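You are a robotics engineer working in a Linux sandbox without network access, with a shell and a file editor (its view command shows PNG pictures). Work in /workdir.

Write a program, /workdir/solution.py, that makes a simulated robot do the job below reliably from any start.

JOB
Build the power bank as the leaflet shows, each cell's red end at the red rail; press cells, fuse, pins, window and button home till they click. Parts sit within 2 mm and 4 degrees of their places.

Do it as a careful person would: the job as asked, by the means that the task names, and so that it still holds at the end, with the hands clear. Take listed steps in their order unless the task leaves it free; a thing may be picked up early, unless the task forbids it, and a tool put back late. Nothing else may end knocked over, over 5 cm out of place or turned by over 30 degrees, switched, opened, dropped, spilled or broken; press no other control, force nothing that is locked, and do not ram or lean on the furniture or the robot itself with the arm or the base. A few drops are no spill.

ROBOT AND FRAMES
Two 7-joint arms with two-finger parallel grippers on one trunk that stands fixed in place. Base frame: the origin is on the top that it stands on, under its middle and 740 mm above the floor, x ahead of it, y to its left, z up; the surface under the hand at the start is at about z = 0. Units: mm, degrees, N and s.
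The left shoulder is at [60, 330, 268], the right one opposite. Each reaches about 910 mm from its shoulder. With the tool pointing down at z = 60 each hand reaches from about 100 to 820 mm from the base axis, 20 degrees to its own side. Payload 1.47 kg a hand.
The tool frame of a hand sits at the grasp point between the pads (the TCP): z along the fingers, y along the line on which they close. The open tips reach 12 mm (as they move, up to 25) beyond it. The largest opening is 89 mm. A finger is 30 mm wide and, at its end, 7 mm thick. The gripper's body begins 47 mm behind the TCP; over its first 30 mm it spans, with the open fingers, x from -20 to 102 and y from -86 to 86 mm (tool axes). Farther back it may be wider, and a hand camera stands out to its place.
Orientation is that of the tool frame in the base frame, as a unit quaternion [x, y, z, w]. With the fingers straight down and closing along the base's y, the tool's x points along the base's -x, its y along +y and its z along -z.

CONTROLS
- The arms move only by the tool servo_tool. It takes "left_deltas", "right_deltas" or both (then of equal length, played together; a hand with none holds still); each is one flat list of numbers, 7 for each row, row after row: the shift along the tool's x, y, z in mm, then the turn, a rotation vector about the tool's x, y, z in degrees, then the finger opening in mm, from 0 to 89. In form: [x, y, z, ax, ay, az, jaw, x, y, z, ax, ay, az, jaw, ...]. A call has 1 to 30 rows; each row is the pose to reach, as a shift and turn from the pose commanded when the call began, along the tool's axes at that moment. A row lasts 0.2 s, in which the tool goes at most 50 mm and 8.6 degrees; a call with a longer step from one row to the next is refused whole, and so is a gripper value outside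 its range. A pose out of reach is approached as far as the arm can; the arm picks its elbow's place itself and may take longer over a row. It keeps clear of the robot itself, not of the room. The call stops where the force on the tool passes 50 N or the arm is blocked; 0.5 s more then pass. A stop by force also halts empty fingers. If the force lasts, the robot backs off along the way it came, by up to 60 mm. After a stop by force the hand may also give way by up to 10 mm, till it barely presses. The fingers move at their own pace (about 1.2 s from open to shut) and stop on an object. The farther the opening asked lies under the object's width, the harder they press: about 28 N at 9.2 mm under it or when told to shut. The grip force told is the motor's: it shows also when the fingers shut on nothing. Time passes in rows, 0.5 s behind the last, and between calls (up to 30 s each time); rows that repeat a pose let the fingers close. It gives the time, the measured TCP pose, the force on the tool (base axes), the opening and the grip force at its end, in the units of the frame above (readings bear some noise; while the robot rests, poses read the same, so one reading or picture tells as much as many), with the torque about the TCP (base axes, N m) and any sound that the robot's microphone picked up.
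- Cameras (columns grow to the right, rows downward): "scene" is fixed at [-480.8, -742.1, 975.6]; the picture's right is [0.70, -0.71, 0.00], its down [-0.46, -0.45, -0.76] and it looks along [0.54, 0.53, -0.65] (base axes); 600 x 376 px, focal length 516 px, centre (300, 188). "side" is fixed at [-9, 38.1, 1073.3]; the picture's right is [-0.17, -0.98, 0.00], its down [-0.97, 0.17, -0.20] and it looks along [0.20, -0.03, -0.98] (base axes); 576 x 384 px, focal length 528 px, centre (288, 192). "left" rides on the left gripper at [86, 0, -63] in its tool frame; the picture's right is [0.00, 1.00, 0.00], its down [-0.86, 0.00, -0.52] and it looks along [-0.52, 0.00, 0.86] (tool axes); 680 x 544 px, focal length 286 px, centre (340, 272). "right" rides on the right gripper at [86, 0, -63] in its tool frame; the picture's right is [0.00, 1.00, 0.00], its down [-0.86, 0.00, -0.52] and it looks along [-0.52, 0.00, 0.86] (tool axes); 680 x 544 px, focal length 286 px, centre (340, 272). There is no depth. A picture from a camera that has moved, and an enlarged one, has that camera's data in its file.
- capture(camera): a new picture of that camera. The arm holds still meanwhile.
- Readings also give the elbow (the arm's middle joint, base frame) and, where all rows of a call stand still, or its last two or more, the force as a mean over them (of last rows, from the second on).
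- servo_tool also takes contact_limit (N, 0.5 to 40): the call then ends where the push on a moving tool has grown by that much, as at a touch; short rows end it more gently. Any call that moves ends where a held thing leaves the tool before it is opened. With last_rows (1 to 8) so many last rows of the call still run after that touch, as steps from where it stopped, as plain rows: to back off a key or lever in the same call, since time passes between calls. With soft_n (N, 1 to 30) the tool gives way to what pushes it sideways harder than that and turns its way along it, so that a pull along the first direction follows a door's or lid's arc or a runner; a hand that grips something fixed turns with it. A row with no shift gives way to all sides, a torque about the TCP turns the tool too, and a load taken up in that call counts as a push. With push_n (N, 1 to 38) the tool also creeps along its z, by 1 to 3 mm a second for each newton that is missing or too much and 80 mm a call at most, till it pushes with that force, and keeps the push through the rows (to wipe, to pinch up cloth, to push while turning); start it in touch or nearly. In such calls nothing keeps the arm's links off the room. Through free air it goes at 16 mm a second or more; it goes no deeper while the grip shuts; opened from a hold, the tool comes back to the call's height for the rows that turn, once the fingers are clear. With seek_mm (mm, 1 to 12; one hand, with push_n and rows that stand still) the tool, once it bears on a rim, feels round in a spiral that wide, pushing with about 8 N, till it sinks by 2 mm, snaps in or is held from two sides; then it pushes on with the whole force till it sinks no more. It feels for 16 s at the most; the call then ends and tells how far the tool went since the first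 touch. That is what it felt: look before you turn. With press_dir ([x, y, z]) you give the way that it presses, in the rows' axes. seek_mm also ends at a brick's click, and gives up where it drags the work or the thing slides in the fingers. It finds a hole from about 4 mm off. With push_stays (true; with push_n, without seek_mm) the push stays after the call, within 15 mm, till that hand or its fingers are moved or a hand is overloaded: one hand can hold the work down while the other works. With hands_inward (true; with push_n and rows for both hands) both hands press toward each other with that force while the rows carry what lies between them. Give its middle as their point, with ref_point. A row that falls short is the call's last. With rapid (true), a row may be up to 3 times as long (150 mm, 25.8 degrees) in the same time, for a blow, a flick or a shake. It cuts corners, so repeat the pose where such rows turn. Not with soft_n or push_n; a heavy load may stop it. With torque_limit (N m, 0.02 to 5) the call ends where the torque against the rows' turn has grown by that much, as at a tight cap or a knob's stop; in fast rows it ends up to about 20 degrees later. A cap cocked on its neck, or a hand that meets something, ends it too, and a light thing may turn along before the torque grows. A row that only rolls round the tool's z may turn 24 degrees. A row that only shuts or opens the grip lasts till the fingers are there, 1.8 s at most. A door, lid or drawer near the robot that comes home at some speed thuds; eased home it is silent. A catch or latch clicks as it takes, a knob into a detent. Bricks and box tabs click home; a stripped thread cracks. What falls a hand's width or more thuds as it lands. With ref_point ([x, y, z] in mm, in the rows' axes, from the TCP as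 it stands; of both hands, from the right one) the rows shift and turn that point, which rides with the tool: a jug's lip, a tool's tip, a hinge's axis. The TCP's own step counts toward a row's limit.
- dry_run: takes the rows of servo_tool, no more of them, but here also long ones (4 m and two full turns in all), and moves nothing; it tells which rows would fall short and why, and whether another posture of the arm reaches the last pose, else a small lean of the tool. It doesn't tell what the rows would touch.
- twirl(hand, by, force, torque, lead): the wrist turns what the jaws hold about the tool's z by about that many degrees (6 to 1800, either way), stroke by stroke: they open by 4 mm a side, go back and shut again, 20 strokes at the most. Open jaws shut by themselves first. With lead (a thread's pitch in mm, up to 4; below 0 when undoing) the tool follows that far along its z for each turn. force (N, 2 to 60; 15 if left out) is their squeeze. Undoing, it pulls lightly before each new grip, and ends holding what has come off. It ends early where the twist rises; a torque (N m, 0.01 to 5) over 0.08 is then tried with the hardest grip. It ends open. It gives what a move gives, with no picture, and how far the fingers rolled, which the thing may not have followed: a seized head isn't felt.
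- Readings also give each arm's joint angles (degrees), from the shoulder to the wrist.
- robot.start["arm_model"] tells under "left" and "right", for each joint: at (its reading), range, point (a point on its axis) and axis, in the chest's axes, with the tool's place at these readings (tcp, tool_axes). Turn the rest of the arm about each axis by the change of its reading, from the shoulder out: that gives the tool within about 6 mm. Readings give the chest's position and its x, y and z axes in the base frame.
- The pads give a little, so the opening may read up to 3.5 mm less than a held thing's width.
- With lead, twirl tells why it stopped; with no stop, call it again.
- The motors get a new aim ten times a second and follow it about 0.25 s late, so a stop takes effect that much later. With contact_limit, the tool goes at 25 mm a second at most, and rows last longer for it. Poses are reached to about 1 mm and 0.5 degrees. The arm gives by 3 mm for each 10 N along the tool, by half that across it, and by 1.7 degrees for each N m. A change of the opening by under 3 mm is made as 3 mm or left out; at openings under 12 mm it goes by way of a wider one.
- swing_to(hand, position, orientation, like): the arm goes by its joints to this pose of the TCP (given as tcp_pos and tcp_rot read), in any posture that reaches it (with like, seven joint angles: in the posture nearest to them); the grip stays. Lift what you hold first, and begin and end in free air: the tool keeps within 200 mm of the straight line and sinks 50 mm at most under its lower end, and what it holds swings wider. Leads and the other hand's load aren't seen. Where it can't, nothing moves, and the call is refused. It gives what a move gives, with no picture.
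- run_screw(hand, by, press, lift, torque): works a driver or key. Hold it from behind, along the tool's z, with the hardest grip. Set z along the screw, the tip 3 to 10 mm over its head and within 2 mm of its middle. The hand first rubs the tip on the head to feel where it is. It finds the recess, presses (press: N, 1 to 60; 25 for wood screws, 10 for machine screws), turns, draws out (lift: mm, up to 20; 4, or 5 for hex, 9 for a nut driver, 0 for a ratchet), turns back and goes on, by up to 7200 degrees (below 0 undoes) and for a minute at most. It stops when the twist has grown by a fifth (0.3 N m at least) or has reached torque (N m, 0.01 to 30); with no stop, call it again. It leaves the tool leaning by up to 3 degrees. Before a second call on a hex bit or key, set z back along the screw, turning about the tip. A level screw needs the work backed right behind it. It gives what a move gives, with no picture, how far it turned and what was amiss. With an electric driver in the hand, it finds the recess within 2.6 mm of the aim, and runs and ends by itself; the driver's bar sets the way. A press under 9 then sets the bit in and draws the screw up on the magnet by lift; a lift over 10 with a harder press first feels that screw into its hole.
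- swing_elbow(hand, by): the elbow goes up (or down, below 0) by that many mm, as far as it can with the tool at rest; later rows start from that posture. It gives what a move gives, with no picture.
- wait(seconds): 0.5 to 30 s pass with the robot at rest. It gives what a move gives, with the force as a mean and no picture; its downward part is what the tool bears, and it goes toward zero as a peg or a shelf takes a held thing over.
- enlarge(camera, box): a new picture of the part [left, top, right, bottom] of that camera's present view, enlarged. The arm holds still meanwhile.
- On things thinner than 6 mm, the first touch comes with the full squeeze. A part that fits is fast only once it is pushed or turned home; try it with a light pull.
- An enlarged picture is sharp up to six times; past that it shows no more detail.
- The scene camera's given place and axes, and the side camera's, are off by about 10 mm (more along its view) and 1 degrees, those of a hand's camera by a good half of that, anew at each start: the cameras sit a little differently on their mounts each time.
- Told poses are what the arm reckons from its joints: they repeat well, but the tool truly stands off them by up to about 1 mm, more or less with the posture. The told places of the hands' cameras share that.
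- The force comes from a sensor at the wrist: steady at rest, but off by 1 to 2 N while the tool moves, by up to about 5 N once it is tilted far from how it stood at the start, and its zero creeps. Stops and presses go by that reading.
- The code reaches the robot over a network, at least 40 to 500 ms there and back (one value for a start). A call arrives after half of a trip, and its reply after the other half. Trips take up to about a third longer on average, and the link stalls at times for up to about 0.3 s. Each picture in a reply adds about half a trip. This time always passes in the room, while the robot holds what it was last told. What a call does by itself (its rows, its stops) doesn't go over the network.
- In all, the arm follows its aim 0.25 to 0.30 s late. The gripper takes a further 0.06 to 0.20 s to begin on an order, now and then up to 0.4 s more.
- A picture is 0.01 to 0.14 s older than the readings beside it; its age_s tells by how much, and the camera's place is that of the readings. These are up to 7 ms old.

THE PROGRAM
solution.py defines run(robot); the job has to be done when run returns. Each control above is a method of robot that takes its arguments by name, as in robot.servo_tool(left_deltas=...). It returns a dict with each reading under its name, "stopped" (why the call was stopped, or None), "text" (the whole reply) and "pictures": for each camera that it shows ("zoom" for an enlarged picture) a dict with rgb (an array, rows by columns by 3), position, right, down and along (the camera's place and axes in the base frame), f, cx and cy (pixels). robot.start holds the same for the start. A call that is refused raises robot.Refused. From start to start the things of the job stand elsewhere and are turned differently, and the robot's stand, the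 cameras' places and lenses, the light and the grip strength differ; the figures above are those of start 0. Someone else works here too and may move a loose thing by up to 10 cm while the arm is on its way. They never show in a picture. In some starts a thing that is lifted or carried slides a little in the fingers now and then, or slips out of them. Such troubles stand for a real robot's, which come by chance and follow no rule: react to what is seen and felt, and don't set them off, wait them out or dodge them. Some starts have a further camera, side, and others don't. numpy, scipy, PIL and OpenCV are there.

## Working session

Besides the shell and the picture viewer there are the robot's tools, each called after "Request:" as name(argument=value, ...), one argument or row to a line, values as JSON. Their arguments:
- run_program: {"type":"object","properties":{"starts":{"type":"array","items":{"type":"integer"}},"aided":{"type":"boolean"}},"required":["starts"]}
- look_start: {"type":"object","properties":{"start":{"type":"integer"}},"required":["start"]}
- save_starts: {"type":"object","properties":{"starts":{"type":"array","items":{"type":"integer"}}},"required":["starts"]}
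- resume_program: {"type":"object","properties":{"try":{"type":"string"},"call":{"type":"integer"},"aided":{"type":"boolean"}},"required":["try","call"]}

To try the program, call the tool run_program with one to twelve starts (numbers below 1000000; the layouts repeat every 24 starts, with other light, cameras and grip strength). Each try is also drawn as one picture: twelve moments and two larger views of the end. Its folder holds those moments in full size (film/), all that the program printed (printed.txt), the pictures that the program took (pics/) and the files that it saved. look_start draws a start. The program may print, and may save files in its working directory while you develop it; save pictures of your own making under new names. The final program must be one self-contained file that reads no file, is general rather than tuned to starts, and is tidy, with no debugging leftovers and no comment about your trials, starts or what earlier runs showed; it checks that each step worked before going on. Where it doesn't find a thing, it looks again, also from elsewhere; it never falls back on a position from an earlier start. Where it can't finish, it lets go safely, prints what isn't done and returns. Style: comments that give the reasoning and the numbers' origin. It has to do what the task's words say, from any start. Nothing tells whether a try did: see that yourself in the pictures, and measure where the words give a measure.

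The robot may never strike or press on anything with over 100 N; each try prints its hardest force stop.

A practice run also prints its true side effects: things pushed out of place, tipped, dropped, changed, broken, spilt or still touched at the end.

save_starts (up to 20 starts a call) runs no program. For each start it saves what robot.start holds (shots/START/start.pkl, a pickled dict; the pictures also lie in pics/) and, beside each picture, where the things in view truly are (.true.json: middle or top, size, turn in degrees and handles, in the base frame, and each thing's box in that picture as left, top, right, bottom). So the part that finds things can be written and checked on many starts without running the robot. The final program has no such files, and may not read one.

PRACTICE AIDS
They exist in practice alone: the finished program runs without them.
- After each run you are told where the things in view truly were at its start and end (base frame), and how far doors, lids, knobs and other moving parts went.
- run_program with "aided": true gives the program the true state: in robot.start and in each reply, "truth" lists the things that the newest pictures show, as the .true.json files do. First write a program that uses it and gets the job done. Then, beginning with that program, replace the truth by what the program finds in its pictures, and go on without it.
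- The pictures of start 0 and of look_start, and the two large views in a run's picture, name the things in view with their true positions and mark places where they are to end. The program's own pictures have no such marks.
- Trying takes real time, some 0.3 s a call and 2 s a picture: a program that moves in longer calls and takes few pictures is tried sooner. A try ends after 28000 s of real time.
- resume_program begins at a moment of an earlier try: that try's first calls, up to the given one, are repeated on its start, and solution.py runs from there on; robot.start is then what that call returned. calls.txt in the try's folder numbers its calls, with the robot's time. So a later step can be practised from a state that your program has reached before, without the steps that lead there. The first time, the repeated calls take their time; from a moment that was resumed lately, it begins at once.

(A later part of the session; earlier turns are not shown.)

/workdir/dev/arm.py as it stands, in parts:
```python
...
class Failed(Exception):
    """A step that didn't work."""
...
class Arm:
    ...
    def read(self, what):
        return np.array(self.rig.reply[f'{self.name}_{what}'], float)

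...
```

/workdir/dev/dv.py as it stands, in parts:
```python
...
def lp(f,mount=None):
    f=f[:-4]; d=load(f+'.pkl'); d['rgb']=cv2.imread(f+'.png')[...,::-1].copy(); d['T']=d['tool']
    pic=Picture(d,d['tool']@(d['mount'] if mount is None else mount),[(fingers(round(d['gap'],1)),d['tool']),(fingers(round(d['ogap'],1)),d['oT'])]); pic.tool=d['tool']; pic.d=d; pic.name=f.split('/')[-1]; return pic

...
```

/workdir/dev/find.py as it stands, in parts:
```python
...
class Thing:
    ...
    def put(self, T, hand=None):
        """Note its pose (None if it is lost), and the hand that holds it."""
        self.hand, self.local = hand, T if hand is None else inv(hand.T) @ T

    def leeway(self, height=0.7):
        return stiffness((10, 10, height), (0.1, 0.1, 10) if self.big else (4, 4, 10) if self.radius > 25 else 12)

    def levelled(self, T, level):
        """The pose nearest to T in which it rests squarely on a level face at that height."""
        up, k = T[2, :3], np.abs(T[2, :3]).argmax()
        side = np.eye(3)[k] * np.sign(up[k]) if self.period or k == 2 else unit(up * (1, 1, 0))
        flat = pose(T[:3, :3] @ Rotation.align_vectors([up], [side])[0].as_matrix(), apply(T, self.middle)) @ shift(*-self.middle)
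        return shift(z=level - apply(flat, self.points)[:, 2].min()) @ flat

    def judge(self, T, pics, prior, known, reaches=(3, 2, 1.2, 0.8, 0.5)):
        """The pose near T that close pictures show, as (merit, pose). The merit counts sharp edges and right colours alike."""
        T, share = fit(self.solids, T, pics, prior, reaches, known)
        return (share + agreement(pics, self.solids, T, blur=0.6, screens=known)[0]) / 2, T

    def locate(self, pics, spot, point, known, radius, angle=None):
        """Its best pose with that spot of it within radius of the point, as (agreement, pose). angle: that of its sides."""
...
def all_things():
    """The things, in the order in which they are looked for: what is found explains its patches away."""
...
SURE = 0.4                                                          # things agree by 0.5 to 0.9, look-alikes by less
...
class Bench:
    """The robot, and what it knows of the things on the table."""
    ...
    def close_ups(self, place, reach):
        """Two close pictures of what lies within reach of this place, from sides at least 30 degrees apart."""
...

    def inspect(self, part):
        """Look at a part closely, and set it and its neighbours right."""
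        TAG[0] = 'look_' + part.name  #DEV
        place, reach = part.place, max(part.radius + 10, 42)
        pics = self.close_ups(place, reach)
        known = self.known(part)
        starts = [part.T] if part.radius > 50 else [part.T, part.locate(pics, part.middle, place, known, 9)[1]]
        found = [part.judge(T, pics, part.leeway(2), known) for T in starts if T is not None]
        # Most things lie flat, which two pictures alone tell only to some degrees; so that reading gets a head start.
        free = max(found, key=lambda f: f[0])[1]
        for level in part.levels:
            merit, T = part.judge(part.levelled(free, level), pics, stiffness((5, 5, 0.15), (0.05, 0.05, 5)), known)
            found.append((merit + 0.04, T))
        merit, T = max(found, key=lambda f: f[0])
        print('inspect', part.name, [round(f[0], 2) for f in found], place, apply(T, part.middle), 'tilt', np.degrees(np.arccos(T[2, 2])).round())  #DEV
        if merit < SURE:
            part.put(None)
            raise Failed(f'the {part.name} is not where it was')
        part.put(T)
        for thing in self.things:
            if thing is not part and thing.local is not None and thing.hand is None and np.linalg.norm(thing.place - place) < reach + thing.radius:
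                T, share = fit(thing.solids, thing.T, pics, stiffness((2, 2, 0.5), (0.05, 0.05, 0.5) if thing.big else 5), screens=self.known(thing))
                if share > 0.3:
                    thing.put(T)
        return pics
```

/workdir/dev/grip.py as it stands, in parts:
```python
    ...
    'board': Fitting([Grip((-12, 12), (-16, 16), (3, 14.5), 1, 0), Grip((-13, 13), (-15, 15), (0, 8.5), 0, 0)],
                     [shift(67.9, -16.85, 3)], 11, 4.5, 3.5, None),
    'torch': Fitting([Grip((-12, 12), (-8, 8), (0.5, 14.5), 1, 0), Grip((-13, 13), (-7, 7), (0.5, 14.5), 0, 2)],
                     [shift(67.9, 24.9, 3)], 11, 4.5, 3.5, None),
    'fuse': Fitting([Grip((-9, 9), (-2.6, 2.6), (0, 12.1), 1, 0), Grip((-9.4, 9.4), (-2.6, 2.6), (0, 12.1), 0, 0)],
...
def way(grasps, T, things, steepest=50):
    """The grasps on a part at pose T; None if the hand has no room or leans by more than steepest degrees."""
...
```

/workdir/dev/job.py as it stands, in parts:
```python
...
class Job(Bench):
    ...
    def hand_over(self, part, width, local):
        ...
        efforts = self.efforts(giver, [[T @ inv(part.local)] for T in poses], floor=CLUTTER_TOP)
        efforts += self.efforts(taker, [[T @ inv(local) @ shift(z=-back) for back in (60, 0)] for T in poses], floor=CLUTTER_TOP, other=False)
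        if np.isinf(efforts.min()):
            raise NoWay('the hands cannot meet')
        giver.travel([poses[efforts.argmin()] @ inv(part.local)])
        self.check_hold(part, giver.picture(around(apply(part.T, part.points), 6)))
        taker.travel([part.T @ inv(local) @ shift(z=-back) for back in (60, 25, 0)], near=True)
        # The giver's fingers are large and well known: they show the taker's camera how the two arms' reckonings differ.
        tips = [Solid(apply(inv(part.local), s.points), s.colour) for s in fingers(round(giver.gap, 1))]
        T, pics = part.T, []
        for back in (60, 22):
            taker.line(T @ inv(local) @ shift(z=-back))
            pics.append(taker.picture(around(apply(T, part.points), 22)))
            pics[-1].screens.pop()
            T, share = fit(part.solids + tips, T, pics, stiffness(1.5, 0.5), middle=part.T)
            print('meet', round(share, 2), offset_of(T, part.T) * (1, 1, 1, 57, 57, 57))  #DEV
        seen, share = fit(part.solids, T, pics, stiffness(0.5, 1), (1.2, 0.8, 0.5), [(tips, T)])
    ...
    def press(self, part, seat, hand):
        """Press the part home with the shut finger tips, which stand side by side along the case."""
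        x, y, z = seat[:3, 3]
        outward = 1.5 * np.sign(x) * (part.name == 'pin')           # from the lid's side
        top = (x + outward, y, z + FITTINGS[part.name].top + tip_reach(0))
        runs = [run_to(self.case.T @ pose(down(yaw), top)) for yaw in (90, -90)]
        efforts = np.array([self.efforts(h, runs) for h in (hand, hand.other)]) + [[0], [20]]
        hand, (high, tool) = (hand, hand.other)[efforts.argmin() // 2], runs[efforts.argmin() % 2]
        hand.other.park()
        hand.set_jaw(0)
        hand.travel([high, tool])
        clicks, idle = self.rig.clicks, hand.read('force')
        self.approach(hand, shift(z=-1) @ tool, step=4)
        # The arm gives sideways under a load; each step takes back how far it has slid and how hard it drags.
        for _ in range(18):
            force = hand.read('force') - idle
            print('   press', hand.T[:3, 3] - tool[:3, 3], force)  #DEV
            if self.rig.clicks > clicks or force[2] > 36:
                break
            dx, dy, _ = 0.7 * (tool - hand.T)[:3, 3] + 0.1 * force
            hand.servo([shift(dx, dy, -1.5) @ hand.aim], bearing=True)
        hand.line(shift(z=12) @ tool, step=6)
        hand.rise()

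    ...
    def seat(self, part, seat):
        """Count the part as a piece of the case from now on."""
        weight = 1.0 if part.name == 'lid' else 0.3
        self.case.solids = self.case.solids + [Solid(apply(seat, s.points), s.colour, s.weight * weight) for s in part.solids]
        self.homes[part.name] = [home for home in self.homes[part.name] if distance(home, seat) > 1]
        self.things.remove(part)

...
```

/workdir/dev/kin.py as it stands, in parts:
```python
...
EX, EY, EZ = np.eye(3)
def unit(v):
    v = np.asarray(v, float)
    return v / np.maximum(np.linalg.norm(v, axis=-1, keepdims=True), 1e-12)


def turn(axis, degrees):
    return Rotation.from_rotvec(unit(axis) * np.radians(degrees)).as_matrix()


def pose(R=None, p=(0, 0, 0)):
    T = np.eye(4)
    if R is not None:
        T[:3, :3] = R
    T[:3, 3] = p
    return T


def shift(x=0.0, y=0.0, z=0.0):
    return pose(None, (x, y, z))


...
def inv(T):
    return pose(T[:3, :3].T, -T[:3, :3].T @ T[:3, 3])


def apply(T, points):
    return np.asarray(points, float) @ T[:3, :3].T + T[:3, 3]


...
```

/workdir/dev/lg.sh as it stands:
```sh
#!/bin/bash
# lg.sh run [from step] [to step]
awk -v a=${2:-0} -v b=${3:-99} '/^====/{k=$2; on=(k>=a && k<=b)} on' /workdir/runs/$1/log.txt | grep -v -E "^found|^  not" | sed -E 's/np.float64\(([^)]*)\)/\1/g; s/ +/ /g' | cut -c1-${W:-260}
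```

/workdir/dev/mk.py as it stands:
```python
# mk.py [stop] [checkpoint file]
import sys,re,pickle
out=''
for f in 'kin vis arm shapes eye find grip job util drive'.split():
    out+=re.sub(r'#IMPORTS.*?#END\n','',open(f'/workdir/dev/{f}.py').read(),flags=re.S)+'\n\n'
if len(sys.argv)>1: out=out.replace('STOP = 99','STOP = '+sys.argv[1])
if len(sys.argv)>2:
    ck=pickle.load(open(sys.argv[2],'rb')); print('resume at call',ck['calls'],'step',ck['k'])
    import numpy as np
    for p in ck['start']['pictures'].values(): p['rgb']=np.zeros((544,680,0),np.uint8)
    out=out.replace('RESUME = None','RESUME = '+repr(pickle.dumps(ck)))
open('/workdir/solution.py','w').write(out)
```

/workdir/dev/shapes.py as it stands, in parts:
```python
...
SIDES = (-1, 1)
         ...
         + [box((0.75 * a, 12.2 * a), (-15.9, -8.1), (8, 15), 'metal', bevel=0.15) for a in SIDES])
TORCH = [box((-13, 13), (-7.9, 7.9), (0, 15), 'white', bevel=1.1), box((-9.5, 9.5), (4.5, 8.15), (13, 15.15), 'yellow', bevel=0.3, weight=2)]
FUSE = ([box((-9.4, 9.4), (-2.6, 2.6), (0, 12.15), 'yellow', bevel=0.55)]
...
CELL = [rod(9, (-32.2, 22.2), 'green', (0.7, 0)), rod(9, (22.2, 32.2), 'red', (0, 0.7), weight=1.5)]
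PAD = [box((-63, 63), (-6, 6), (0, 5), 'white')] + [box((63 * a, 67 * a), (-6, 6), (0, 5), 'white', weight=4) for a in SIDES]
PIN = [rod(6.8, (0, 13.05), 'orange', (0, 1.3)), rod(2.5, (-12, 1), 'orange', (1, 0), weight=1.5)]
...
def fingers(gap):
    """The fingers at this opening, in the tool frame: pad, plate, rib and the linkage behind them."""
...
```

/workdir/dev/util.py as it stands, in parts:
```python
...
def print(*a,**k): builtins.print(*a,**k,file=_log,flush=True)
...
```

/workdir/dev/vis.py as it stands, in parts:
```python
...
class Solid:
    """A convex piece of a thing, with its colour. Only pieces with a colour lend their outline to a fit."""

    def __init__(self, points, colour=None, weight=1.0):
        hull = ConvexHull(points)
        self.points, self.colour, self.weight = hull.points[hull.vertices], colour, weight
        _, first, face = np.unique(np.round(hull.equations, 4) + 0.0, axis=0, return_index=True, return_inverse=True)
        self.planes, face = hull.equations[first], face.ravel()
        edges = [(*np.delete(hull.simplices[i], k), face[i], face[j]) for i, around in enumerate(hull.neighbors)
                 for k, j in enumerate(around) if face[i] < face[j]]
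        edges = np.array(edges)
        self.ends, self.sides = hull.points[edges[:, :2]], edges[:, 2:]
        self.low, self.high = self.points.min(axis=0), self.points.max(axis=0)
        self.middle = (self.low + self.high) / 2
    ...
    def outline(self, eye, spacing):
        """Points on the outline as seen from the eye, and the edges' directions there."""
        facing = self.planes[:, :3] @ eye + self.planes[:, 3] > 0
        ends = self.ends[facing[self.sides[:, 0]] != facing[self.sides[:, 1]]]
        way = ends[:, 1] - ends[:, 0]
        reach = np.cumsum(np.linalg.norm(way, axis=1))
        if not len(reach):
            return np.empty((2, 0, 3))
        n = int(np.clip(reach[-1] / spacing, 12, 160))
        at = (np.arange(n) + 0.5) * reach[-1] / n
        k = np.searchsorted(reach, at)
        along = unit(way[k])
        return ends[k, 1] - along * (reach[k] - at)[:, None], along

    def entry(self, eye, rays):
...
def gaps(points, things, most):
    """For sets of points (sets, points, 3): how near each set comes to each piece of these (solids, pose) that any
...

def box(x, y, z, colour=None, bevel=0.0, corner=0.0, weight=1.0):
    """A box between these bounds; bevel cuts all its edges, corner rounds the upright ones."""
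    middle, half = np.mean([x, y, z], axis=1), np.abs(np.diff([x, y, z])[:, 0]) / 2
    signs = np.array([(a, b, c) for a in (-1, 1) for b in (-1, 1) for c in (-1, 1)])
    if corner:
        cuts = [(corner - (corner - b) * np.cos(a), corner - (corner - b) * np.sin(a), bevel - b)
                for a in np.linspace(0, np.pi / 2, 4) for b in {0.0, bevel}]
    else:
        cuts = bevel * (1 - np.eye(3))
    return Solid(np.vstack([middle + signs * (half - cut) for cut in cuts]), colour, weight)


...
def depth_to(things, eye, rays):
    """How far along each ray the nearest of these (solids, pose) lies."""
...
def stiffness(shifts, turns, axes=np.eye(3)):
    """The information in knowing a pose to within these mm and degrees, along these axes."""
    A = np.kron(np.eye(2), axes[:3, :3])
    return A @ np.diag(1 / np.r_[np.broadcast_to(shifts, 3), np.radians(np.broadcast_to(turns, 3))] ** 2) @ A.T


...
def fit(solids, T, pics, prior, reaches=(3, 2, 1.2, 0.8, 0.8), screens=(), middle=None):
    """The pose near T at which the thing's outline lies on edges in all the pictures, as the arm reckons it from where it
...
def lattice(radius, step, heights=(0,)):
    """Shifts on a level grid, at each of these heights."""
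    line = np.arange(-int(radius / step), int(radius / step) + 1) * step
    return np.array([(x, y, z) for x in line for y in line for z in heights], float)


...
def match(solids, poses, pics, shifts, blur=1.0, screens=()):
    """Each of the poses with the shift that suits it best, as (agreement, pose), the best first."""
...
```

View /tmp/a.png

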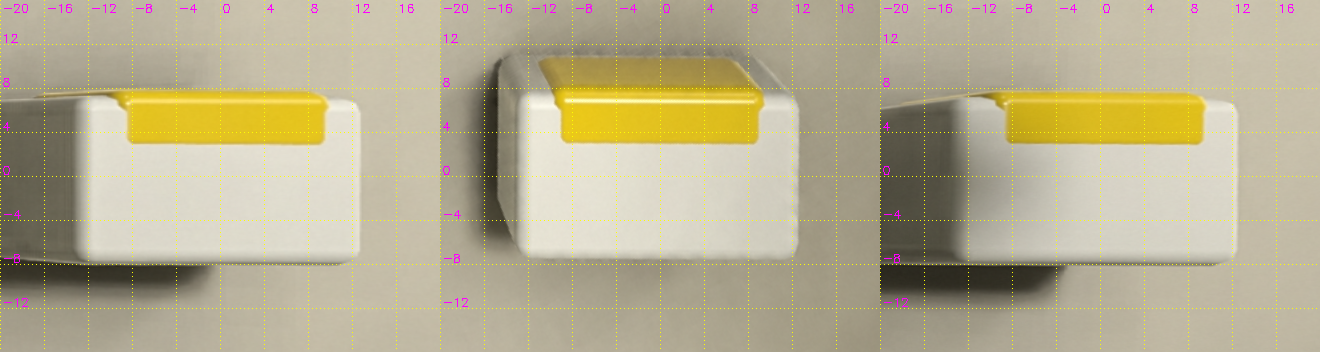

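```bash
cd /workdir/dev; python3 - <<'E'
def sub(f,*pairs):
    s=open(f).read()
    for a,b in zip(pairs[::2],pairs[1::2]):
        assert s.count(a)==1,(f,a,s.count(a)); s=s.replace(a,b)
    open(f,'w').write(s)
open('ed.py','w').write('''def sub(f,*pairs):
    f='/workdir/dev/'+f; s=open(f).read()
    for a,b in zip(pairs[::2],pairs[1::2]):
        assert s.count(a)==1,(f,a,s.count(a)); s=s.replace(a,b)
    open(f,'w').write(s)
def between(f,start,end,new):
    f='/workdir/dev/'+f; s=open(f).read(); assert s.count(start)==1,(start,s.count(start)); i=s.index(start); j=s.index(end,i+1) if end else len(s)
    open(f,'w').write(s[:i]+new+s[j:])
''')
sub('vis.py','''Only pieces with a colour lend their outline to a fit."""

    def __init__(self, points, colour=None, weight=1.0):
        hull = ConvexHull(points)
        self.points, self.colour, self.weight = hull.points[hull.vertices], colour, weight''','''Only pieces with a colour lend their outline to a fit. An edge
    counts by its length, up to longest mm."""

    def __init__(self, points, colour=None, weight=1.0, longest=np.inf):
        hull = ConvexHull(points)
        self.points, self.colour, self.weight, self.longest = hull.points[hull.vertices], colour, weight, longest''',
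'''        reach = np.cumsum(np.linalg.norm(way, axis=1))
        if not len(reach):
            return np.empty((2, 0, 3))
        n = int(np.clip(reach[-1] / spacing, 12, 160))
        at = (np.arange(n) + 0.5) * reach[-1] / n
        k = np.searchsorted(reach, at)
        along = unit(way[k])
        return ends[k, 1] - along * (reach[k] - at)[:, None], along
''','''        if not len(way):
            return np.empty((2, 0, 3))
        length = np.linalg.norm(way, axis=1)
        n, share = int(np.clip(length.sum() / spacing, 12, 160)), np.minimum(length, self.longest)
        reach = np.cumsum(share)
        at = (np.arange(n) + 0.5) * reach[-1] / n
        k = np.searchsorted(reach, at)
        return ends[k, 1] - way[k] * ((reach[k] - at) / share[k])[:, None], unit(way[k])

    def placed(self, T, weight=1.0):
        return Solid(apply(T, self.points), self.colour, self.weight * weight, self.longest)
''',
'''def box(x, y, z, colour=None, bevel=0.0, corner=0.0, weight=1.0):''','''def box(x, y, z, colour=None, bevel=0.0, corner=0.0, weight=1.0, longest=np.inf):''',
'''for cut in cuts]), colour, weight)''','''for cut in cuts]), colour, weight, longest)''')
sub('shapes.py',"""TORCH = [box((-13, 13), (-7.9, 7.9), (0, 15), 'white', bevel=1.1), box((-9.5, 9.5), (4.5, 8.15), (13, 15.15), 'yellow', bevel=0.3, weight=2)]""",
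"""TORCH = [box((-13, 13), (-8, 7), (0, 15), 'edge', bevel=0.9), box((-9.5, 9.5), (6, 8), (2, 14.8), 'edge', bevel=0.6, weight=0.5),
         box((-9, 9), (3, 7.8), (14.7, 15.05), 'yellow', weight=2)]""",
"""PAD = [box((-63, 63), (-6, 6), (0, 5), 'white')] + [box((63 * a, 67 * a), (-6, 6), (0, 5), 'white', weight=4) for a in SIDES]""",
"""PAD = [box((-67, 67), (-6, 6), (0, 4.9)), box((-66.8, 66.8), (-5.8, 5.8), (4.9, 5), 'white', longest=30)]    # its flanks lie in the shade""")
sub('job.py',"[Solid(apply(seat, s.points), s.colour, s.weight * weight) for s in part.solids]","[s.placed(seat, weight) for s in part.solids]",
"[Solid(apply(inv(part.local), s.points), s.colour) for s in fingers(round(giver.gap, 1))]","[s.placed(inv(part.local)) for s in fingers(round(giver.gap, 1))]",
"""            dx, dy, _ = 0.7 * (tool - hand.T)[:3, 3] + 0.1 * force
""","""            dx, dy, _ = 0.15 * force if force[2] > 2 else 0.6 * (tool - hand.T)[:3, 3]
""")
sub('grip.py',"[shift(67.9, -16.85, 3)], 11, 4.5,","[shift(67.9, -16.85, 3)], 11, 5.2,","[shift(67.9, 24.9, 3)], 11, 4.5,","[shift(67.9, 24.9, 3)], 11, 5.2,")
E
python3 - <<'E'
import sys; sys.path.insert(0,'/workdir/dev')
from ed import *
between('find.py',"    def inspect(self, part):",None,'''    def settle(self, part, starts, pics):
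        """The part's best pose in these close pictures, from these rough ones, as (merit, pose). Pictures tell the height
        and the tilt far less well than the rest, so a pose in which it rests flat on a known level has a head start."""
        known, found = self.known(part), []
        for T in starts:
            merit, free = part.judge(T, pics, part.leeway(2), known)
            sunk = -min(apply(free, part.points)[:, 2].min(), gaps(apply(free, part.points)[None], known, 3).min())
            found.append((merit - 0.1 * (len(pics) < 2) - 0.04 * max(sunk - 1, 0), free))
        free = max(found, key=lambda f: f[0])[1]
        for level in part.levels:
            T = match(part.solids, [part.levelled(T, level) for T in (free, starts[0])], pics, lattice(5, 1), 1.2, known)[0][1]
            merit, T = part.judge(T, pics, stiffness((5, 5, 0.15), (0.05, 0.05, 5)), known, (2, 1.2, 0.8, 0.5))
            found.append((merit + 0.05, T))
        print('settle', part.name, len(pics), [round(f[0], 2) for f in found])  #DEV
        return max(found, key=lambda f: f[0])

    def inspect(self, part):
        """Look at a part closely, and set it and its neighbours right."""
        TAG[0] = 'look_' + part.name  #DEV
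        place, reach = part.place, max(part.radius + 10, 42)
        pics = self.close_ups(place, reach)
        anew = None if part.radius > 50 else part.locate(pics, part.middle, place, self.known(part), 9)[1]
        merit, T = self.settle(part, [T for T in (part.T, anew) if T is not None], pics)
        print('inspect', part.name, round(merit, 2), place, apply(T, part.middle), 'tilt', np.degrees(np.arccos(T[2, 2])).round())  #DEV
        if merit < SURE:
            part.put(None)
            raise Failed(f'the {part.name} is not where it was')
        part.put(T)
        for thing in self.things:
            if thing is not part and thing.local is not None and thing.hand is None and np.linalg.norm(thing.place - place) < reach + thing.radius:
                T, share = fit(thing.solids, thing.T, pics, stiffness((2, 2, 0.5), (0.05, 0.05, 0.5) if thing.big else 5), screens=self.known(thing))
                if share > 0.3:
                    thing.put(T)
        return pics
''')
E
cat > /tmp/v1.py <<'E'
import sys; sys.path.insert(0,'/workdir/dev')
from dv import *
import find
from find import *
B=Bench.__new__(Bench); B.things=all_things()
th={t.name:t for t in B.things}
for run,name,P,yaw,sl in(('024_start2','board',(193.3,397.6,6.5),-101,slice(0,1)),('024_start9','torch',(221.8,351.4,7.8),180,slice(0,2)),('024_start9','pad',(227.5,-311.4,12.3),90,slice(2,4)),('024_start9','pad',(182.7,-312,12.6),90,slice(0,2))):
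    pp=[lp(f) for f in sorted(glob.glob(f'/workdir/runs/{run}/p*look_{name}.png'))[sl]]
    t=th[name]; T=pose(turn(EZ,yaw),P)@shift(*-t.middle)
    m,T2=B.settle(t,[T],pp); print(name,m,apply(T2,t.middle),T2[2,:3])
E
OMP_NUM_THREADS=1 timeout 200 python3 /tmp/v1.py; python3 mk.py
```

```text
settle board 1 [np.float64(0.35), np.float64(0.47), np.float64(0.5)]
board 0.5039960366110602 [194.26 395.36  11.32] [ 0. -0.  1.]
settle torch 2 [np.float64(0.84), np.float64(0.91), np.float64(0.62)]
torch 0.9078799923330838 [221.37 352.01   7.28] [0. 0. 1.]
settle pad 2 [np.float64(0.92), np.float64(0.35), np.float64(0.8), np.float64(0.97)]
pad 0.9663952534846114 [ 227.96 -311.88   13.42] [0. 0. 1.]
settle pad 2 [np.float64(0.91), np.float64(0.4), np.float64(0.61), np.float64(0.95)]
pad 0.952647899989806 [ 182.98 -311.7    13.42] [0. 0. 1.]
```

```bash
cd /workdir/dev; python3 - <<'E'
from ed import *
sub('find.py','''        for level in part.levels:
            T = match(part.solids, [part.levelled(T, level) for T in (free, starts[0])], pics, lattice(5, 1), 1.2, known)[0][1]
            merit, T = part.judge(T, pics, stiffness((5, 5, 0.15), (0.05, 0.05, 5)), known, (2, 1.2, 0.8, 0.5))
            found.append((merit + 0.05, T))
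''','''        trays = [(t.solids, t.T) for t in self.things if 'tray' in t.name and t.local is not None]
        on_tray = np.isfinite(depth_to(trays, apply(free, part.middle) + 100 * EZ, -EZ[None])[0])
        for level in [level for level in part.levels if (level > 0) == on_tray]:
            poses = [part.levelled(T, level) for T in (free, starts[0])]
            for T in (*poses, match(part.solids, poses, pics, lattice(5, 1), 1.2, known)[0][1]):
                merit, T = part.judge(T, pics, stiffness((5, 5, 0.15), (0.05, 0.05, 5)), known)
                found.append((merit + 0.05, T))
''')
E
OMP_NUM_THREADS=1 timeout 200 python3 /tmp/v1.py; python3 mk.py
```

```text
settle board 1 [np.float64(0.35), np.float64(0.46), np.float64(0.46), np.float64(0.46)]
board 0.4617570473450027 [193.44 397.9    7.49] [-0. -0.  1.]
settle torch 2 [np.float64(0.84), np.float64(0.91), np.float64(0.91), np.float64(0.91)]
torch 0.9087702226616861 [221.37 352.     7.29] [0. 0. 1.]
settle pad 2 [np.float64(0.92), np.float64(0.35), np.float64(0.35), np.float64(0.38)]
pad 0.9193942012144272 [ 227.88 -311.9    13.34] [0.   0.01 1.  ]
settle pad 2 [np.float64(0.91), np.float64(0.37), np.float64(0.38), np.float64(0.4)]
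pad 0.9050597801547501 [ 183.   -311.7    13.47] [0.   0.01 1.  ]
```

Request:
run_program(
  starts=[2,9],
)

```text
start 2: the program ran to its end; ended at 1595 s after 924 calls; force stops 0; side effects: none; picture: runs/025_start2/film.png
truly, at the start (base frame, mm): power bank case middle [213.0, -70.0, 13.0], turned -90.0 degrees; socket board middle [193.0, 397.0, 8.0], turned -101.0 degrees; torch module middle [238.0, 350.0, 8.0], turned 31.0 degrees; cell pad middle [236.0, -306.0, 14.0], turned -89.0 degrees; cell pad middle [191.0, -307.0, 14.0], turned -89.0 degrees; power bank lid middle [318.0, -304.0, 18.0], turned -89.0 degrees; flat fuse middle [292.0, -56.0, 3.0], turned -19.0 degrees; round cell middle [335.0, 386.0, 9.0], turned 168.0 degrees; round cell middle [313.0, 239.0, 14.0], turned 90.0 degrees; round cell middle [313.0, 203.0, 14.0], turned -90.0 degrees; round cell middle [313.0, 167.0, 14.0], turned -90.0 degrees; round cell middle [313.0, 131.0, 14.0], turned 90.0 degrees; round cell middle [313.0, 95.0, 14.0], turned -90.0 degrees; corner pin middle [216.0, 305.0, 11.0], turned -89.0 degrees; corner pin middle [187.0, 275.0, 18.0], turned -125.0 degrees; corner pin middle [180.0, 295.0, 11.0], turned 131.0 degrees
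truly, at the end (base frame, mm): power bank case middle [214.0, -75.0, 13.0], turned -90.0 degrees; socket board middle [197.0, -143.0, 11.0], turned -91.0 degrees; torch module middle [239.0, -143.0, 11.0], turned -90.0 degrees; cell pad middle [234.0, -60.0, 24.0], turned 89.0 degrees; cell pad middle [195.0, -60.0, 24.0], turned -90.0 degrees; power bank lid middle [215.0, -76.0, 26.0], turned -90.0 degrees; flat fuse middle [222.0, -144.0, 14.0], turned -91.0 degrees; round cell middle [215.0, -3.0, 12.0], turned -90.0 degrees; round cell middle [214.0, -70.0, 13.0], turned -90.0 degrees; round cell middle [214.0, -48.0, 13.0], turned -90.0 degrees; round cell middle [214.0, -25.0, 12.0], turned -90.0 degrees; round cell middle [214.0, -114.0, 12.0], turned -90.0 degrees; round cell middle [214.0, -92.0, 13.0], turned -90.0 degrees; corner pin middle [186.0, -172.0, 15.0], turned -98.0 degrees; corner pin middle [243.0, 21.0, 16.0], turned 176.0 degrees; corner pin middle [242.0, -172.0, 16.0], turned -148.0 degrees

start 9: the program ran to its end; ended at 464 s after 358 calls; force stops 0; side effects: pb fuse is still touched; picture: runs/025_start9/film.png
truly, at the start (base frame, mm): power bank case middle [213.0, -70.0, 13.0], turned -90.0 degrees; socket board middle [233.0, 195.0, 12.0], turned -174.0 degrees; torch module middle [221.0, 352.0, 8.0], turned 180.0 degrees; cell pad middle [228.0, -312.0, 14.0], turned -90.0 degrees; cell pad middle [183.0, -312.0, 14.0], turned -90.0 degrees; power bank lid middle [310.0, -312.0, 18.0], turned -90.0 degrees; flat fuse middle [248.0, 145.0, 15.0], turned -88.0 degrees; round cell middle [320.0, 272.0, 14.0], turned -88.0 degrees; round cell middle [304.0, 365.0, 9.0], turned -78.0 degrees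; round cell middle [322.0, 200.0, 14.0], turned -88.0 degrees; round cell middle [323.0, 164.0, 14.0], turned -88.0 degrees; round cell middle [324.0, 128.0, 14.0], turned 92.0 degrees; round cell middle [325.0, 92.0, 14.0], turned -88.0 degrees; corner pin middle [172.0, 235.0, 11.0], turned -25.0 degrees; corner pin middle [340.0, 243.0, 11.0], turned -161.0 degrees; corner pin middle [133.0, 225.0, 7.0], turned -4.0 degrees
truly, at the end (base frame, mm): power bank case middle [214.0, -70.0, 13.0], turned -90.0 degrees; socket board middle [198.0, -139.0, 11.0], turned -90.0 degrees; torch module middle [239.0, -138.0, 11.0], turned -90.0 degrees; cell pad middle [228.0, -312.0, 14.0], turned -90.0 degrees; cell pad middle [183.0, -312.0, 14.0], turned -90.0 degrees; power bank lid middle [310.0, -312.0, 18.0], turned -90.0 degrees; flat fuse middle [225.0, -140.0, 74.0], turned -89.0 degrees; round cell middle [320.0, 272.0, 14.0], turned -88.0 degrees; round cell middle [304.0, 365.0, 9.0], turned -78.0 degrees; round cell middle [322.0, 200.0, 14.0], turned -88.0 degrees; round cell middle [323.0, 164.0, 14.0], turned -88.0 degrees; round cell middle [324.0, 128.0, 14.0], turned 92.0 degrees; round cell middle [325.0, 92.0, 14.0], turned -88.0 degrees; corner pin middle [172.0, 236.0, 11.0], turned 61.0 degrees; corner pin middle [339.0, 243.0, 11.0], turned -168.0 degrees; corner pin middle [133.0, 225.0, 7.0], turned -4.0 degrees
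1853, in fit_one
    self.proceed(part)
    ~~~~~~~~~~~~^^^^^^
  File "solution.py", line 1834, in proceed
    step(part, *arguments)
    ~~~~^^^^^^^^^^^^^^^^^^
  File "solution.py", line 1775, in install
    raise Failed(f'the {part.name} does not go in')
<run_path>.Failed: the fuse does not go in
```

```bash
cd /workdir/dev; W=190 ./lg.sh 025_start2 2 2;  W=150 ./lg.sh 025_start2 11 18 | grep -v -E "^approach|^let go|^plan|^settle"
```

```text
==== 2 fuse call 156 clock 289 real 172 cpu 49 rss 260
settle fuse 2 [0.98, 0.98, 1.03, 1.03, 1.03]
inspect fuse 1.03 [291.18 -56.56 2.24] [291.38 -56.2 2.57] tilt 90.0
plan [(58.3, 'right', 18.8, 2), (61.7, 'left', 18.8, 2), (74.2, 'left', 18.8, 2), (74.5, 'left', 18.8, 2), (75.7, 'right', 18.8, 2)] picks 12 {'left': 6, 'right': 5}
hover fuse 0.94 [ 0.17 -0.34 0.31 -0.03 0.01 -0.13] local [-10.95 0. 23.26] lean 0.0
approach [ 0.25 -1.27 0.64] #168 315.9 right [295.0, -42.8, 34.5] F [-0.2, 0.4, -0.2] gap 24.8 0.0 
approach [ 0.03 0.5 -0.06] #169 317.6 right [296.6, -43.6, 25.0] F [-0.1, 0.5, 0.5] gap 24.8 0.1 
closed #170 319.1 right [296.5, -43.8, 25.1] F [-0.1, 0.1, 0.5] gap 18.9 28.5 
proceed hand_over 30.9
hold fuse 0.97 0.83 [ 0.08 0.07 0.39 -0.03 1.21 0.01] gap 18.9
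meet 0.72 [ 0.42 -1.63 -1.13 0.21 0.57 -0.96]
meet 0.71 [ 0.25 -1.8 -1.34 0.25 0.52 -1.15]
meet part 0.98 [ 0.07 -0.04 0.06 0.03 0.18 0.13]
approach [-0.7 0.07 -1.09] #183 341.6 left [339.1, 20.1, 211.7] F [-0.4, 0.3, 0.1] gap 12.0 0.1 
closed #184 343.3 left [338.9, 20.1, 211.4] F [-0.2, 0.3, -0.1] gap 5.2 26.5 
given #186 346.2 left [338.8, 20.0, 211.5] F [-0.3, 0.0, -0.2] gap 5.2 26.4 
proceed install 5.9
hold fuse 0.81 0.66 [-0.19 0.16 -0.18 -0.06 0.05 0.02] gap 5.2
case 0.84 0.72 [ 0.09 -1.22 -0.01 0.16 0.04 -0.14]
approach [ 0.47 -0.31 0.08] #192 359.5 left [219.8, -140.8, 56.6] F [-0.4, 0.1, -0.3] gap 5.2 26.8 
hold fuse 0.74 0.64 [-0.1 0.05 -0.11 -0.03 0.07 0. ] gap 5.2
case 0.71 0.53 [ 0.4 0.77 0.13 -0.03 -0.01 0.03]
approach [ 0.43 0.04 -2.76] #195 363.1 left [219.9, -140.1, 47.5] F [-0.4, 0.6, 1.0] gap 5.2 26.4 ["stopped in row 4 (left hand): the force on the tool changed by as much as was asked; the c
set fuse nudge (0, 0) drop 1.5 over [ 0.41 -0.07 4.27]
let go #196 364.8 left [219.8, -139.7, 47.2] F [-0.1, 0.1, 0.0] gap 12.0 0.0 
approach [-0.19 0.24 -7.77] #200 374.3 left [220.0, -136.8, 54.1] F [-0.2, 0.3, -0.4] gap 0.0 23.0 ["stopped in row 12 (left hand): the force on the tool changed by as much as was asked; the
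 press [0.19 0.24 6.77] [-0.1 0. -0.4]
 press [0.39 0.24 5.87] [-0.3 -0.1 0. ]
 press [ 0.69 -0.16 5.37] [-0.4 0.5 3.2]
 press [ 0.29 -1.16 5.57] [-0.4 0.9 6. ]
 press [ 0.39 -1.26 5.37] [-0.3 1.8 7.4]
 press [ 0.89 -0.46 4.37] [-0.5 2.9 9.8]
 press [ 1.39 -0.56 3.87] [-0.6 3.3 11.2]
 press [0.79 0.44 3.07] [-0.5 3.7 12.6]
 !! 208 servo_tool ['heard: snap'] None
 press [ 0.39 1.04 -0.03] [-0.7 2.5 9.5]
case 0.91 0.7 [-0.19 -2.11 -0.21 -0.03 -0. -0.08]
verify fuse 1.0 0.88 [ 0.55 0.43 -0.35 0.61 0.42 -0.05]
==== 11 lid call 509 clock 901 real 478 cpu 86 rss 260
inspect lid 0.9 [ 317.64 -304.4 16.93] [ 317.85 -304.16 16.84] tilt 0.0
hover lid 0.88 [-0.18 0.04 0.52 0.03 -0.07 -0.01] local [ 1. 0. 45.7] lean 0.0
closed #522 926.1 right [317.4, -303.1, 49.5] F [0.1, -0.4, 0.3] gap 14.1 28.3 
proceed install 2.2
hold lid 0.9 0.83 [ 0.25 0.1 0.38 -0.06 -0.04 0.01] gap 14.1
case 0.68 0.67 [ 0.11 0.66 -1.22 -0.13 0.07 -0.17]
set lid nudge (0, 0) drop 0.0 over [0.06 0.24 0.29]
case 0.0 0.0 [0. 0. 0. 0. 0. 0.]
verify lid 0.85 0.85 [-0.18 0.11 0.43 0.32 -0.1 -0.11]
==== 12 pin call 534 clock 945 real 500 cpu 88 rss 260
inspect pin 0.99 [186.26 275.21 16.53] [185.78 274.73 16.65] tilt 0.0
hover pin 0.94 [ 0.44 0.74 0.22 -0.02 -0.01 -0.04] local [13.62 0. 27.79] lean 15.0
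closed #550 989.1 right [181.2, 278.4, 46.6] F [0.0, -0.3, 0.5] gap 13.7 27.6 
proceed install 5.5
hold pin 0.96 0.76 [ 0.11 0.08 0.43 0.03 -0.15 -0.01] gap 13.7
case 0.89 0.63 [ 0.36 -0.06 1.06 -0.05 0.03 0.08]
hold pin 0.82 0.7 [-0.01 -0.04 -0.1 -0.09 -0.22 0.02] gap 13.7
case 0.92 0.3 [-0.2 -0.02 -0.07 -0.01 -0. 0.01]
set pin nudge (0, 0) drop 0.0 over [0.62 0.36 6.04]
 press [0.06 0.53 4.35] [0.2 0. 0.1]
 press [-0.34 -0.17 4.25] [0.7 0. 1.2]
 press [-0.24 0.23 4.15] [ 0.2 -0.7 4.6]
 press [-0.34 1.13 4.05] [-0.6 -0.7 6.6]
 press [0.06 2.13 3.75] [-0.7 -0.5 9.9]
 press [0.06 2.73 3.45] [-0.4 -0.4 11.6]
 press [0.06 2.83 3.35] [-0.8 -0.4 13.4]
 press [0.16 3.13 3.15] [-0.9 -1.1 15.5]
 press [0.56 3.43 2.95] [-1.7 -1.3 19.1]
 press [0.76 3.83 2.75] [-1.4 -1.3 21.1]
 press [0.76 3.93 2.65] [-1.7 -1.7 22.9]
 press [0.76 4.23 2.65] [-2.1 -1.7 26.3]
 press [0.86 4.53 2.45] [-1.2 -2.4 28.3]
 press [0.86 4.73 2.35] [-1.7 -1.8 29.9]
 press [0.96 5.43 2.25] [-2.3 -3.2 34.2]
 press [0.96 5.63 2.15] [-1.4 -2.7 35.7]
 press [0.96 5.73 2.05] [-1.8 -2.2 37.1]
 !! 581 servo_tool ['heard: snap'] None
case 0.7 0.77 [ 0.23 0.51 -0.23 -0.09 -0.06 -0.19]
verify pin 0.99 0.81 [ 0.22 0.53 0.35 -0.25 0.37 -0.85]
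==== 13 pin call 584 clock 1036 real 556 cpu 98 rss 260
inspect pin 0.95 [229.34 56.75 10.07] [229.17 56.49 10.15] tilt 112.0
hover pin 0.94 [-0.34 -0.08 0.09 -0.02 0.01 -0.13] local [-22.75 0. 18.37] lean 22.0
closed #599 1065.7 left [231.1, 71.0, 35.0] F [-0.2, 0.6, 0.6] gap 4.8 26.6 
proceed hand_over 25.6
hold pin 0.7 0.26 [ 0.11 0.01 0.14 -0. -0.07 0. ] gap 4.8
meet 0.54 [ 0.08 4.69 -2.18 0.09 -0.45 0.85]
meet 0.57 [ 0.17 4.92 -1.96 -0.07 -0.25 0.69]
meet part 0.66 [ 0.08 -0.7 0.34 -0.91 0.06 0.51]
closed #612 1089.0 right [339.2, -7.6, 213.9] F [-0.5, -0.6, 0.9] gap 13.7 27.8 
given #614 1092.0 right [339.4, -7.6, 213.8] F [0.1, -0.7, 0.5] gap 13.7 27.8 
proceed install 4.1
hold pin 0.96 0.79 [-0.84 -0.01 -1.02 -0.02 0.07 -0. ] gap 13.7
case 0.64 0.59 [ 0.62 0.91 -0.73 -0.06 0.2 0.2 ]
hold pin 0.72 0.73 [ 0.27 0.02 0.11 -0.04 -0.17 0. ] gap 13.7
case 0.72 0.26 [ 0.24 0.11 0.02 -0.01 0. -0.01]
set pin nudge (0, 0) drop 0.0 over [ 0.11 1. 10.74]
set pin nudge (0.7, 0) drop 0.0 over [ 0.16 0.13 10.76]
set pin nudge (-0.7, 0) drop 0.0 over [-0.64 0.05 7.96]
set pin nudge (0, 0.6) drop 0.0 over [ 0.77 -1.09 3.49]
 press [ 0.19 -0.17 5.25] [ 0.2 -0.1 0. ]
 press [-0.51 -0.37 5.15] [-0.1 -0.2 2.4]
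 press [-0.41 0.03 5.25] [ 0. -0.5 4.5]
 press [-0.21 0.43 5.15] [-0.4 -0.3 6.3]
 press [0.59 2.03 4.65] [-1.1 0.4 9.7]
 press [0.19 2.63 4.15] [-0.6 -0.6 11.9]
 press [0.19 2.83 4.05] [-0.5 -0.7 14. ]
 press [0.29 3.23 3.85] [-1.3 -0.9 17.6]
 press [0.49 3.53 3.65] [-1.5 -1.7 20. ]
 press [0.49 3.73 3.45] [-0.3 -1.1 21.4]
 press [0.29 3.93 3.35] [-0.6 -2. 23.6]
 press [0.19 4.43 3.05] [-1.3 -1.9 27.5]
 press [0.59 4.83 2.65] [-1.4 -2.8 29.8]
 press [0.69 5.03 2.55] [-1.8 -2.2 31.5]
 press [0.69 5.33 2.35] [-0.9 -2.5 34.9]
 press [0.49 5.63 2.25] [-1.1 -3.5 37.4]
case 0.8 0.7 [-0.4 -1.21 -0.11 -0. -0.02 -0.21]
verify pin 0.93 0.72 [ 0.33 -0.67 2.67 2.66 1.64 -0.61]
==== 14 pin call 658 clock 1153 real 626 cpu 103 rss 260
inspect pin 1.01 [179.61 297.24 10.67] [179.78 297.3 10.7 ] tilt 90.0
hover pin 0.95 [ 0.75 -0.44 -0.02 0. -0.02 -0.02] local [-10.5 -0.53 21.65] lean 30.0
FAILED the fingers met something at the pin
inspect pin 1.01 [180.53 296.87 10.68] [179.91 297.32 10.81] tilt 90.0
hover pin 0.95 [ 0.52 -0.63 -0.01 -0. -0.03 -0.12] local [-10.5 -0.53 21.65] lean 30.0
closed #704 1241.0 right [181.0, 294.7, 35.8] F [-0.2, -0.5, 0.0] gap 24.8 28.2 
proceed put_down 50.0
put down pin [320. -50. 2.] [27.58] [0.]
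inspect pin 0.87 [320.33 -50.17 6.65] [320.56 -49.11 7.24] tilt 90.0
hover pin 0.94 [-0.4 0.22 -0.32 0. 0. -0.15] local [-18.95 0. 19.37] lean 0.0
closed #736 1300.1 right [303.4, -39.6, 25.1] F [-0.1, -0.6, -0.1] gap 4.8 26.4 
proceed hand_over 22.2
hold pin 0.96 0.5 [-0.1 -0.01 -0.01 0. 0.39 -0.01] gap 4.8
meet 0.54 [-0.4 -3.26 -1.27 0.5 0.89 0.8 ]
meet 0.53 [-0.5 -3.84 -1.41 0.59 0.64 0.74]
meet part 0.97 [ 0.13 0.88 0.28 0.58 -0.06 0.29]
closed #750 1324.0 left [330.7, 9.5, 217.0] F [-1.0, 0.0, 0.1] gap 13.2 27.6 
given #752 1326.9 left [330.8, 9.5, 216.9] F [-0.3, 0.1, -0.2] gap 13.2 27.9 
proceed install 3.8
hold pin 0.95 0.8 [-0.24 -0.09 -0.53 0.01 0.09 -0. ] gap 13.2
case 0.91 0.84 [ 0.57 0.49 -0.24 -0.05 -0.08 -0.1 ]
hold pin 0.83 0.79 [ 0.27 -0.01 -0.14 0.04 0.16 -0. ] gap 13.2
case 0.69 0.53 [-0.06 -0.09 0.01 0. 0. -0. ]
set pin nudge (0, 0) drop 0.0 over [-0. -0.23 11.54]
set pin nudge (0.7, 0) drop 0.0 over [-0.32 0.27 9.24]
set pin nudge (-0.7, 0) drop 0.0 over [-0.2 0.15 4.15]
 press [ 0.68 -0.83 5.21] [-0.5 -0.3 0.5]
 press [0.28 0.27 5.11] [ 0.3 -0.1 2.1]
 press [0.28 0.37 5.01] [-0.2 -0.4 4. ]
 press [ 0.58 -0.63 4.71] [-0.7 0. 7.2]
 press [ 0.48 -1.03 4.41] [-0.2 0.1 8.6]
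 press [ 0.78 -1.23 3.91] [-0.9 0.1 10.4]
 press [ 0.88 -1.63 3.21] [-0.7 0.2 12.2]
 press [ 0.88 -1.73 2.71] [-0.8 0.3 14. ]
 !! 780 servo_tool ['heard: snap'] None
 press [ 0.38 -0.63 -0.49] [-0.3 1.1 10.9]
case 0.74 0.76 [-0.8 1.04 -0.35 0.18 0.31 0.26]
verify pin 0.92 0.88 [-0.08 0.48 0.48 0.3 -0.16 0.55]
==== 15 pin call 784 clock 1375 real 731 cpu 112 rss 260
inspect pin 0.96 [215.77 305.46 11.23] [215.74 305.38 11.41] tilt 93.0
hover pin 0.94 [ 0.35 0.15 -0.17 0.02 -0. -0.2 ] local [-22.75 0. 16.87] lean 3.0
closed #800 1407.2 right [217.3, 327.7, 27.9] F [0.2, -0.1, 0.3] gap 4.8 25.9 
proceed hand_over 22.7
hold pin 0.91 0.34 [-0.26 -0.02 -0.22 0. 0.52 -0.01] gap 4.8
meet 0.49 [-1.31 -1.96 -5.22 -0.46 1.17 -0.05]
meet 0.54 [-1.87 -1.43 -4.73 -0.4 1.09 -0.05]
meet part 0.8 [ 0.16 0.27 0.78 -0.22 -0.25 0.14]
closed #815 1428.9 left [331.9, 15.9, 211.4] F [-0.4, 0.2, 0.0] gap 13.7 28.3 
given #817 1432.0 left [331.9, 15.9, 211.3] F [-0.3, 0.0, -0.2] gap 13.7 27.7 
proceed install 3.6
hold pin 0.73 0.77 [-0.38 -0.17 -0.68 0.07 0.35 0. ] gap 13.7
case 0.88 0.79 [ 0.66 0.63 0.14 0.17 -0.05 -0.08]
hold pin 0.74 0.72 [ 0.15 0.03 -0.04 0.03 0.2 0. ] gap 13.7
case 0.93 0.77 [-0.25 -0.29 0.01 0.01 -0.03 0.03]
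set pin nudge (0, 0) drop 0.0 over [-0.2 -0.13 10.4 ]
set pin nudge (0.7, 0) drop 0.0 over [ 0.69 0.28 10.21]
set pin nudge (-0.7, 0) drop 0.0 over [-1.79 0.2 4.7 ]
 press [0.7 0.07 6.31] [ 0.3 -0.3 0.3]
 press [-0.1 0.37 6.31] [0.4 0.9 2.7]
 press [ 0.1 -0.03 6.21] [0.3 0.9 4.3]
 press [ 0.2 -0.83 5.91] [0.1 0.8 7. ]
 press [ 0.5 -1.53 5.61] [0.1 0.9 8.4]
 press [ 0.1 -1.83 5.31] [0.3 1.1 9.7]
 press [ 0.4 -2.33 4.81] [ 0.2 1.6 12.8]
 press [ 0.6 -2.63 4.71] [-0.8 2.4 15.2]
 press [ 0.6 -2.73 4.61] [-0.1 1.9 16.3]
 press [ 0.6 -2.83 4.51] [-0.3 2.7 18. ]
 press [ 0.4 -2.83 4.21] [-0.3 3.3 20.8]
 press [ 0.5 -3.13 4.01] [-0.6 3.7 23.2]
 !! 849 servo_tool ['heard: snap'] None
 press [ 0.4 -0.33 0.11] [-0.5 3.8 19.5]
case 0.71 0.74 [-0.14 -0.77 -0.05 -0.07 0.03 0.08]
verify pin 0.98 0.81 [ 0.21 -0.12 -0.25 -0.24 0.44 0. ]
==== 16 window call 853 clock 1483 real 792 cpu 116 rss 260
inspect window 0.83 [292.6 21.63 4.36] [292.54 21.43 4.76] tilt 0.0
hover window 0.81 [ 0.08 0.22 -0.18 0.02 -0.13 0.19] local [ 0. 0. 26.59] lean 0.0
closed #864 1504.3 left [292.6, 21.6, 29.4] F [-0.3, 0.3, 0.0] gap 23.9 27.7 
proceed install 4.5
hold window 0.99 0.93 [-0.4 0.07 -0.13 -0.03 0.18 0.06] gap 23.9
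case 0.8 0.75 [ 0.24 -0.43 -0.05 -0.01 0.01 0.17]
hold window 0.99 0.85 [ 0.08 -0.02 -0.22 -0.02 -0.19 0.04] gap 23.9
case 0.9 0.57 [ 0.17 -0.01 -0.36 0.02 0.01 0. ]
set window nudge (0, 0) drop 0.0 over [0.01 0.37 1.86]
 press [-0.35 0.35 1.89] [-0.3 -0.1 1.2]
 press [0.15 0.05 1.79] [-1.2 1.9 5.5]
 press [ 0.15 -0.15 1.69] [-1.3 2.8 7. ]
 press [ 0.15 -0.15 1.69] [-1.4 1.8 8.4]
 press [ 0.15 -0.25 1.59] [-0.6 3.7 11.9]
 press [ 0.15 -0.35 1.49] [-0.7 2.8 13.2]
 press [ 0.15 -0.45 1.39] [-1.2 2.9 16.1]
 !! 885 servo_tool ['heard: snap'] None
 press [-0.05 -0.25 0.49] [-1.5 3.8 17.1]
case 0.75 0.66 [ 0.56 -1.04 0.07 -0.02 0.14 0.14]
verify window 0.97 0.82 [-0.12 -0.36 -0.13 0.64 0.1 0.12]
==== 17 button call 889 clock 1538 real 828 cpu 120 rss 260
inspect button 0.86 [143.64 22.24 12.39] [143.99 20.9 6.61] tilt 0.0
hover button 0.75 [ 0.58 -0.25 0.06 0.02 -0.02 -0.02] local [11.47 0. 26.98] lean 15.0
closed #900 1560.5 left [140.7, 18.4, 34.5] F [-0.3, 0.2, -0.3] gap 14.7 27.6 
proceed install 4.6
hold button 0.93 0.7 [-0.08 0.02 -0.02 0.01 0.09 -0. ] gap 14.7
case 0.79 0.67 [-0.39 -0.03 0.19 -0.07 -0.12 -0.19]
hold button 0.87 0.77 [ 0.01 0.03 -0.14 0.02 -0.21 -0.01] gap 14.7
case 0.81 0.73 [ 0.23 0.04 0.18 -0.02 0.02 0.01]
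set button nudge (0, 0) drop 1.0 over [0.5 0.56 2.12]
 press [-0.11 0.15 1.63] [-0.3 0.6 0.9]
 press [-0.01 -0.15 1.43] [-0.6 1.5 3.6]
 press [ 0.09 -0.15 1.33] [-1. 1.1 5.3]
 press [ 0.19 -0.25 1.23] [-1.2 2. 7.1]
 !! 918 servo_tool ['heard: snap'] None
 press [-0.11 -0.45 0.53] [-0.7 3.5 9.5]
case 0.68 0.55 [ 0.16 -0.95 0.03 -0.04 -0.13 -0.01]
verify button 0.87 0.83 [ 0.12 0.96 1.29 -1.4 0.47 -0.1 ]
==== 18 end call 922 clock 1590 real 859 cpu 126 rss 260
```

View /workdir/runs/025_start2/film.png

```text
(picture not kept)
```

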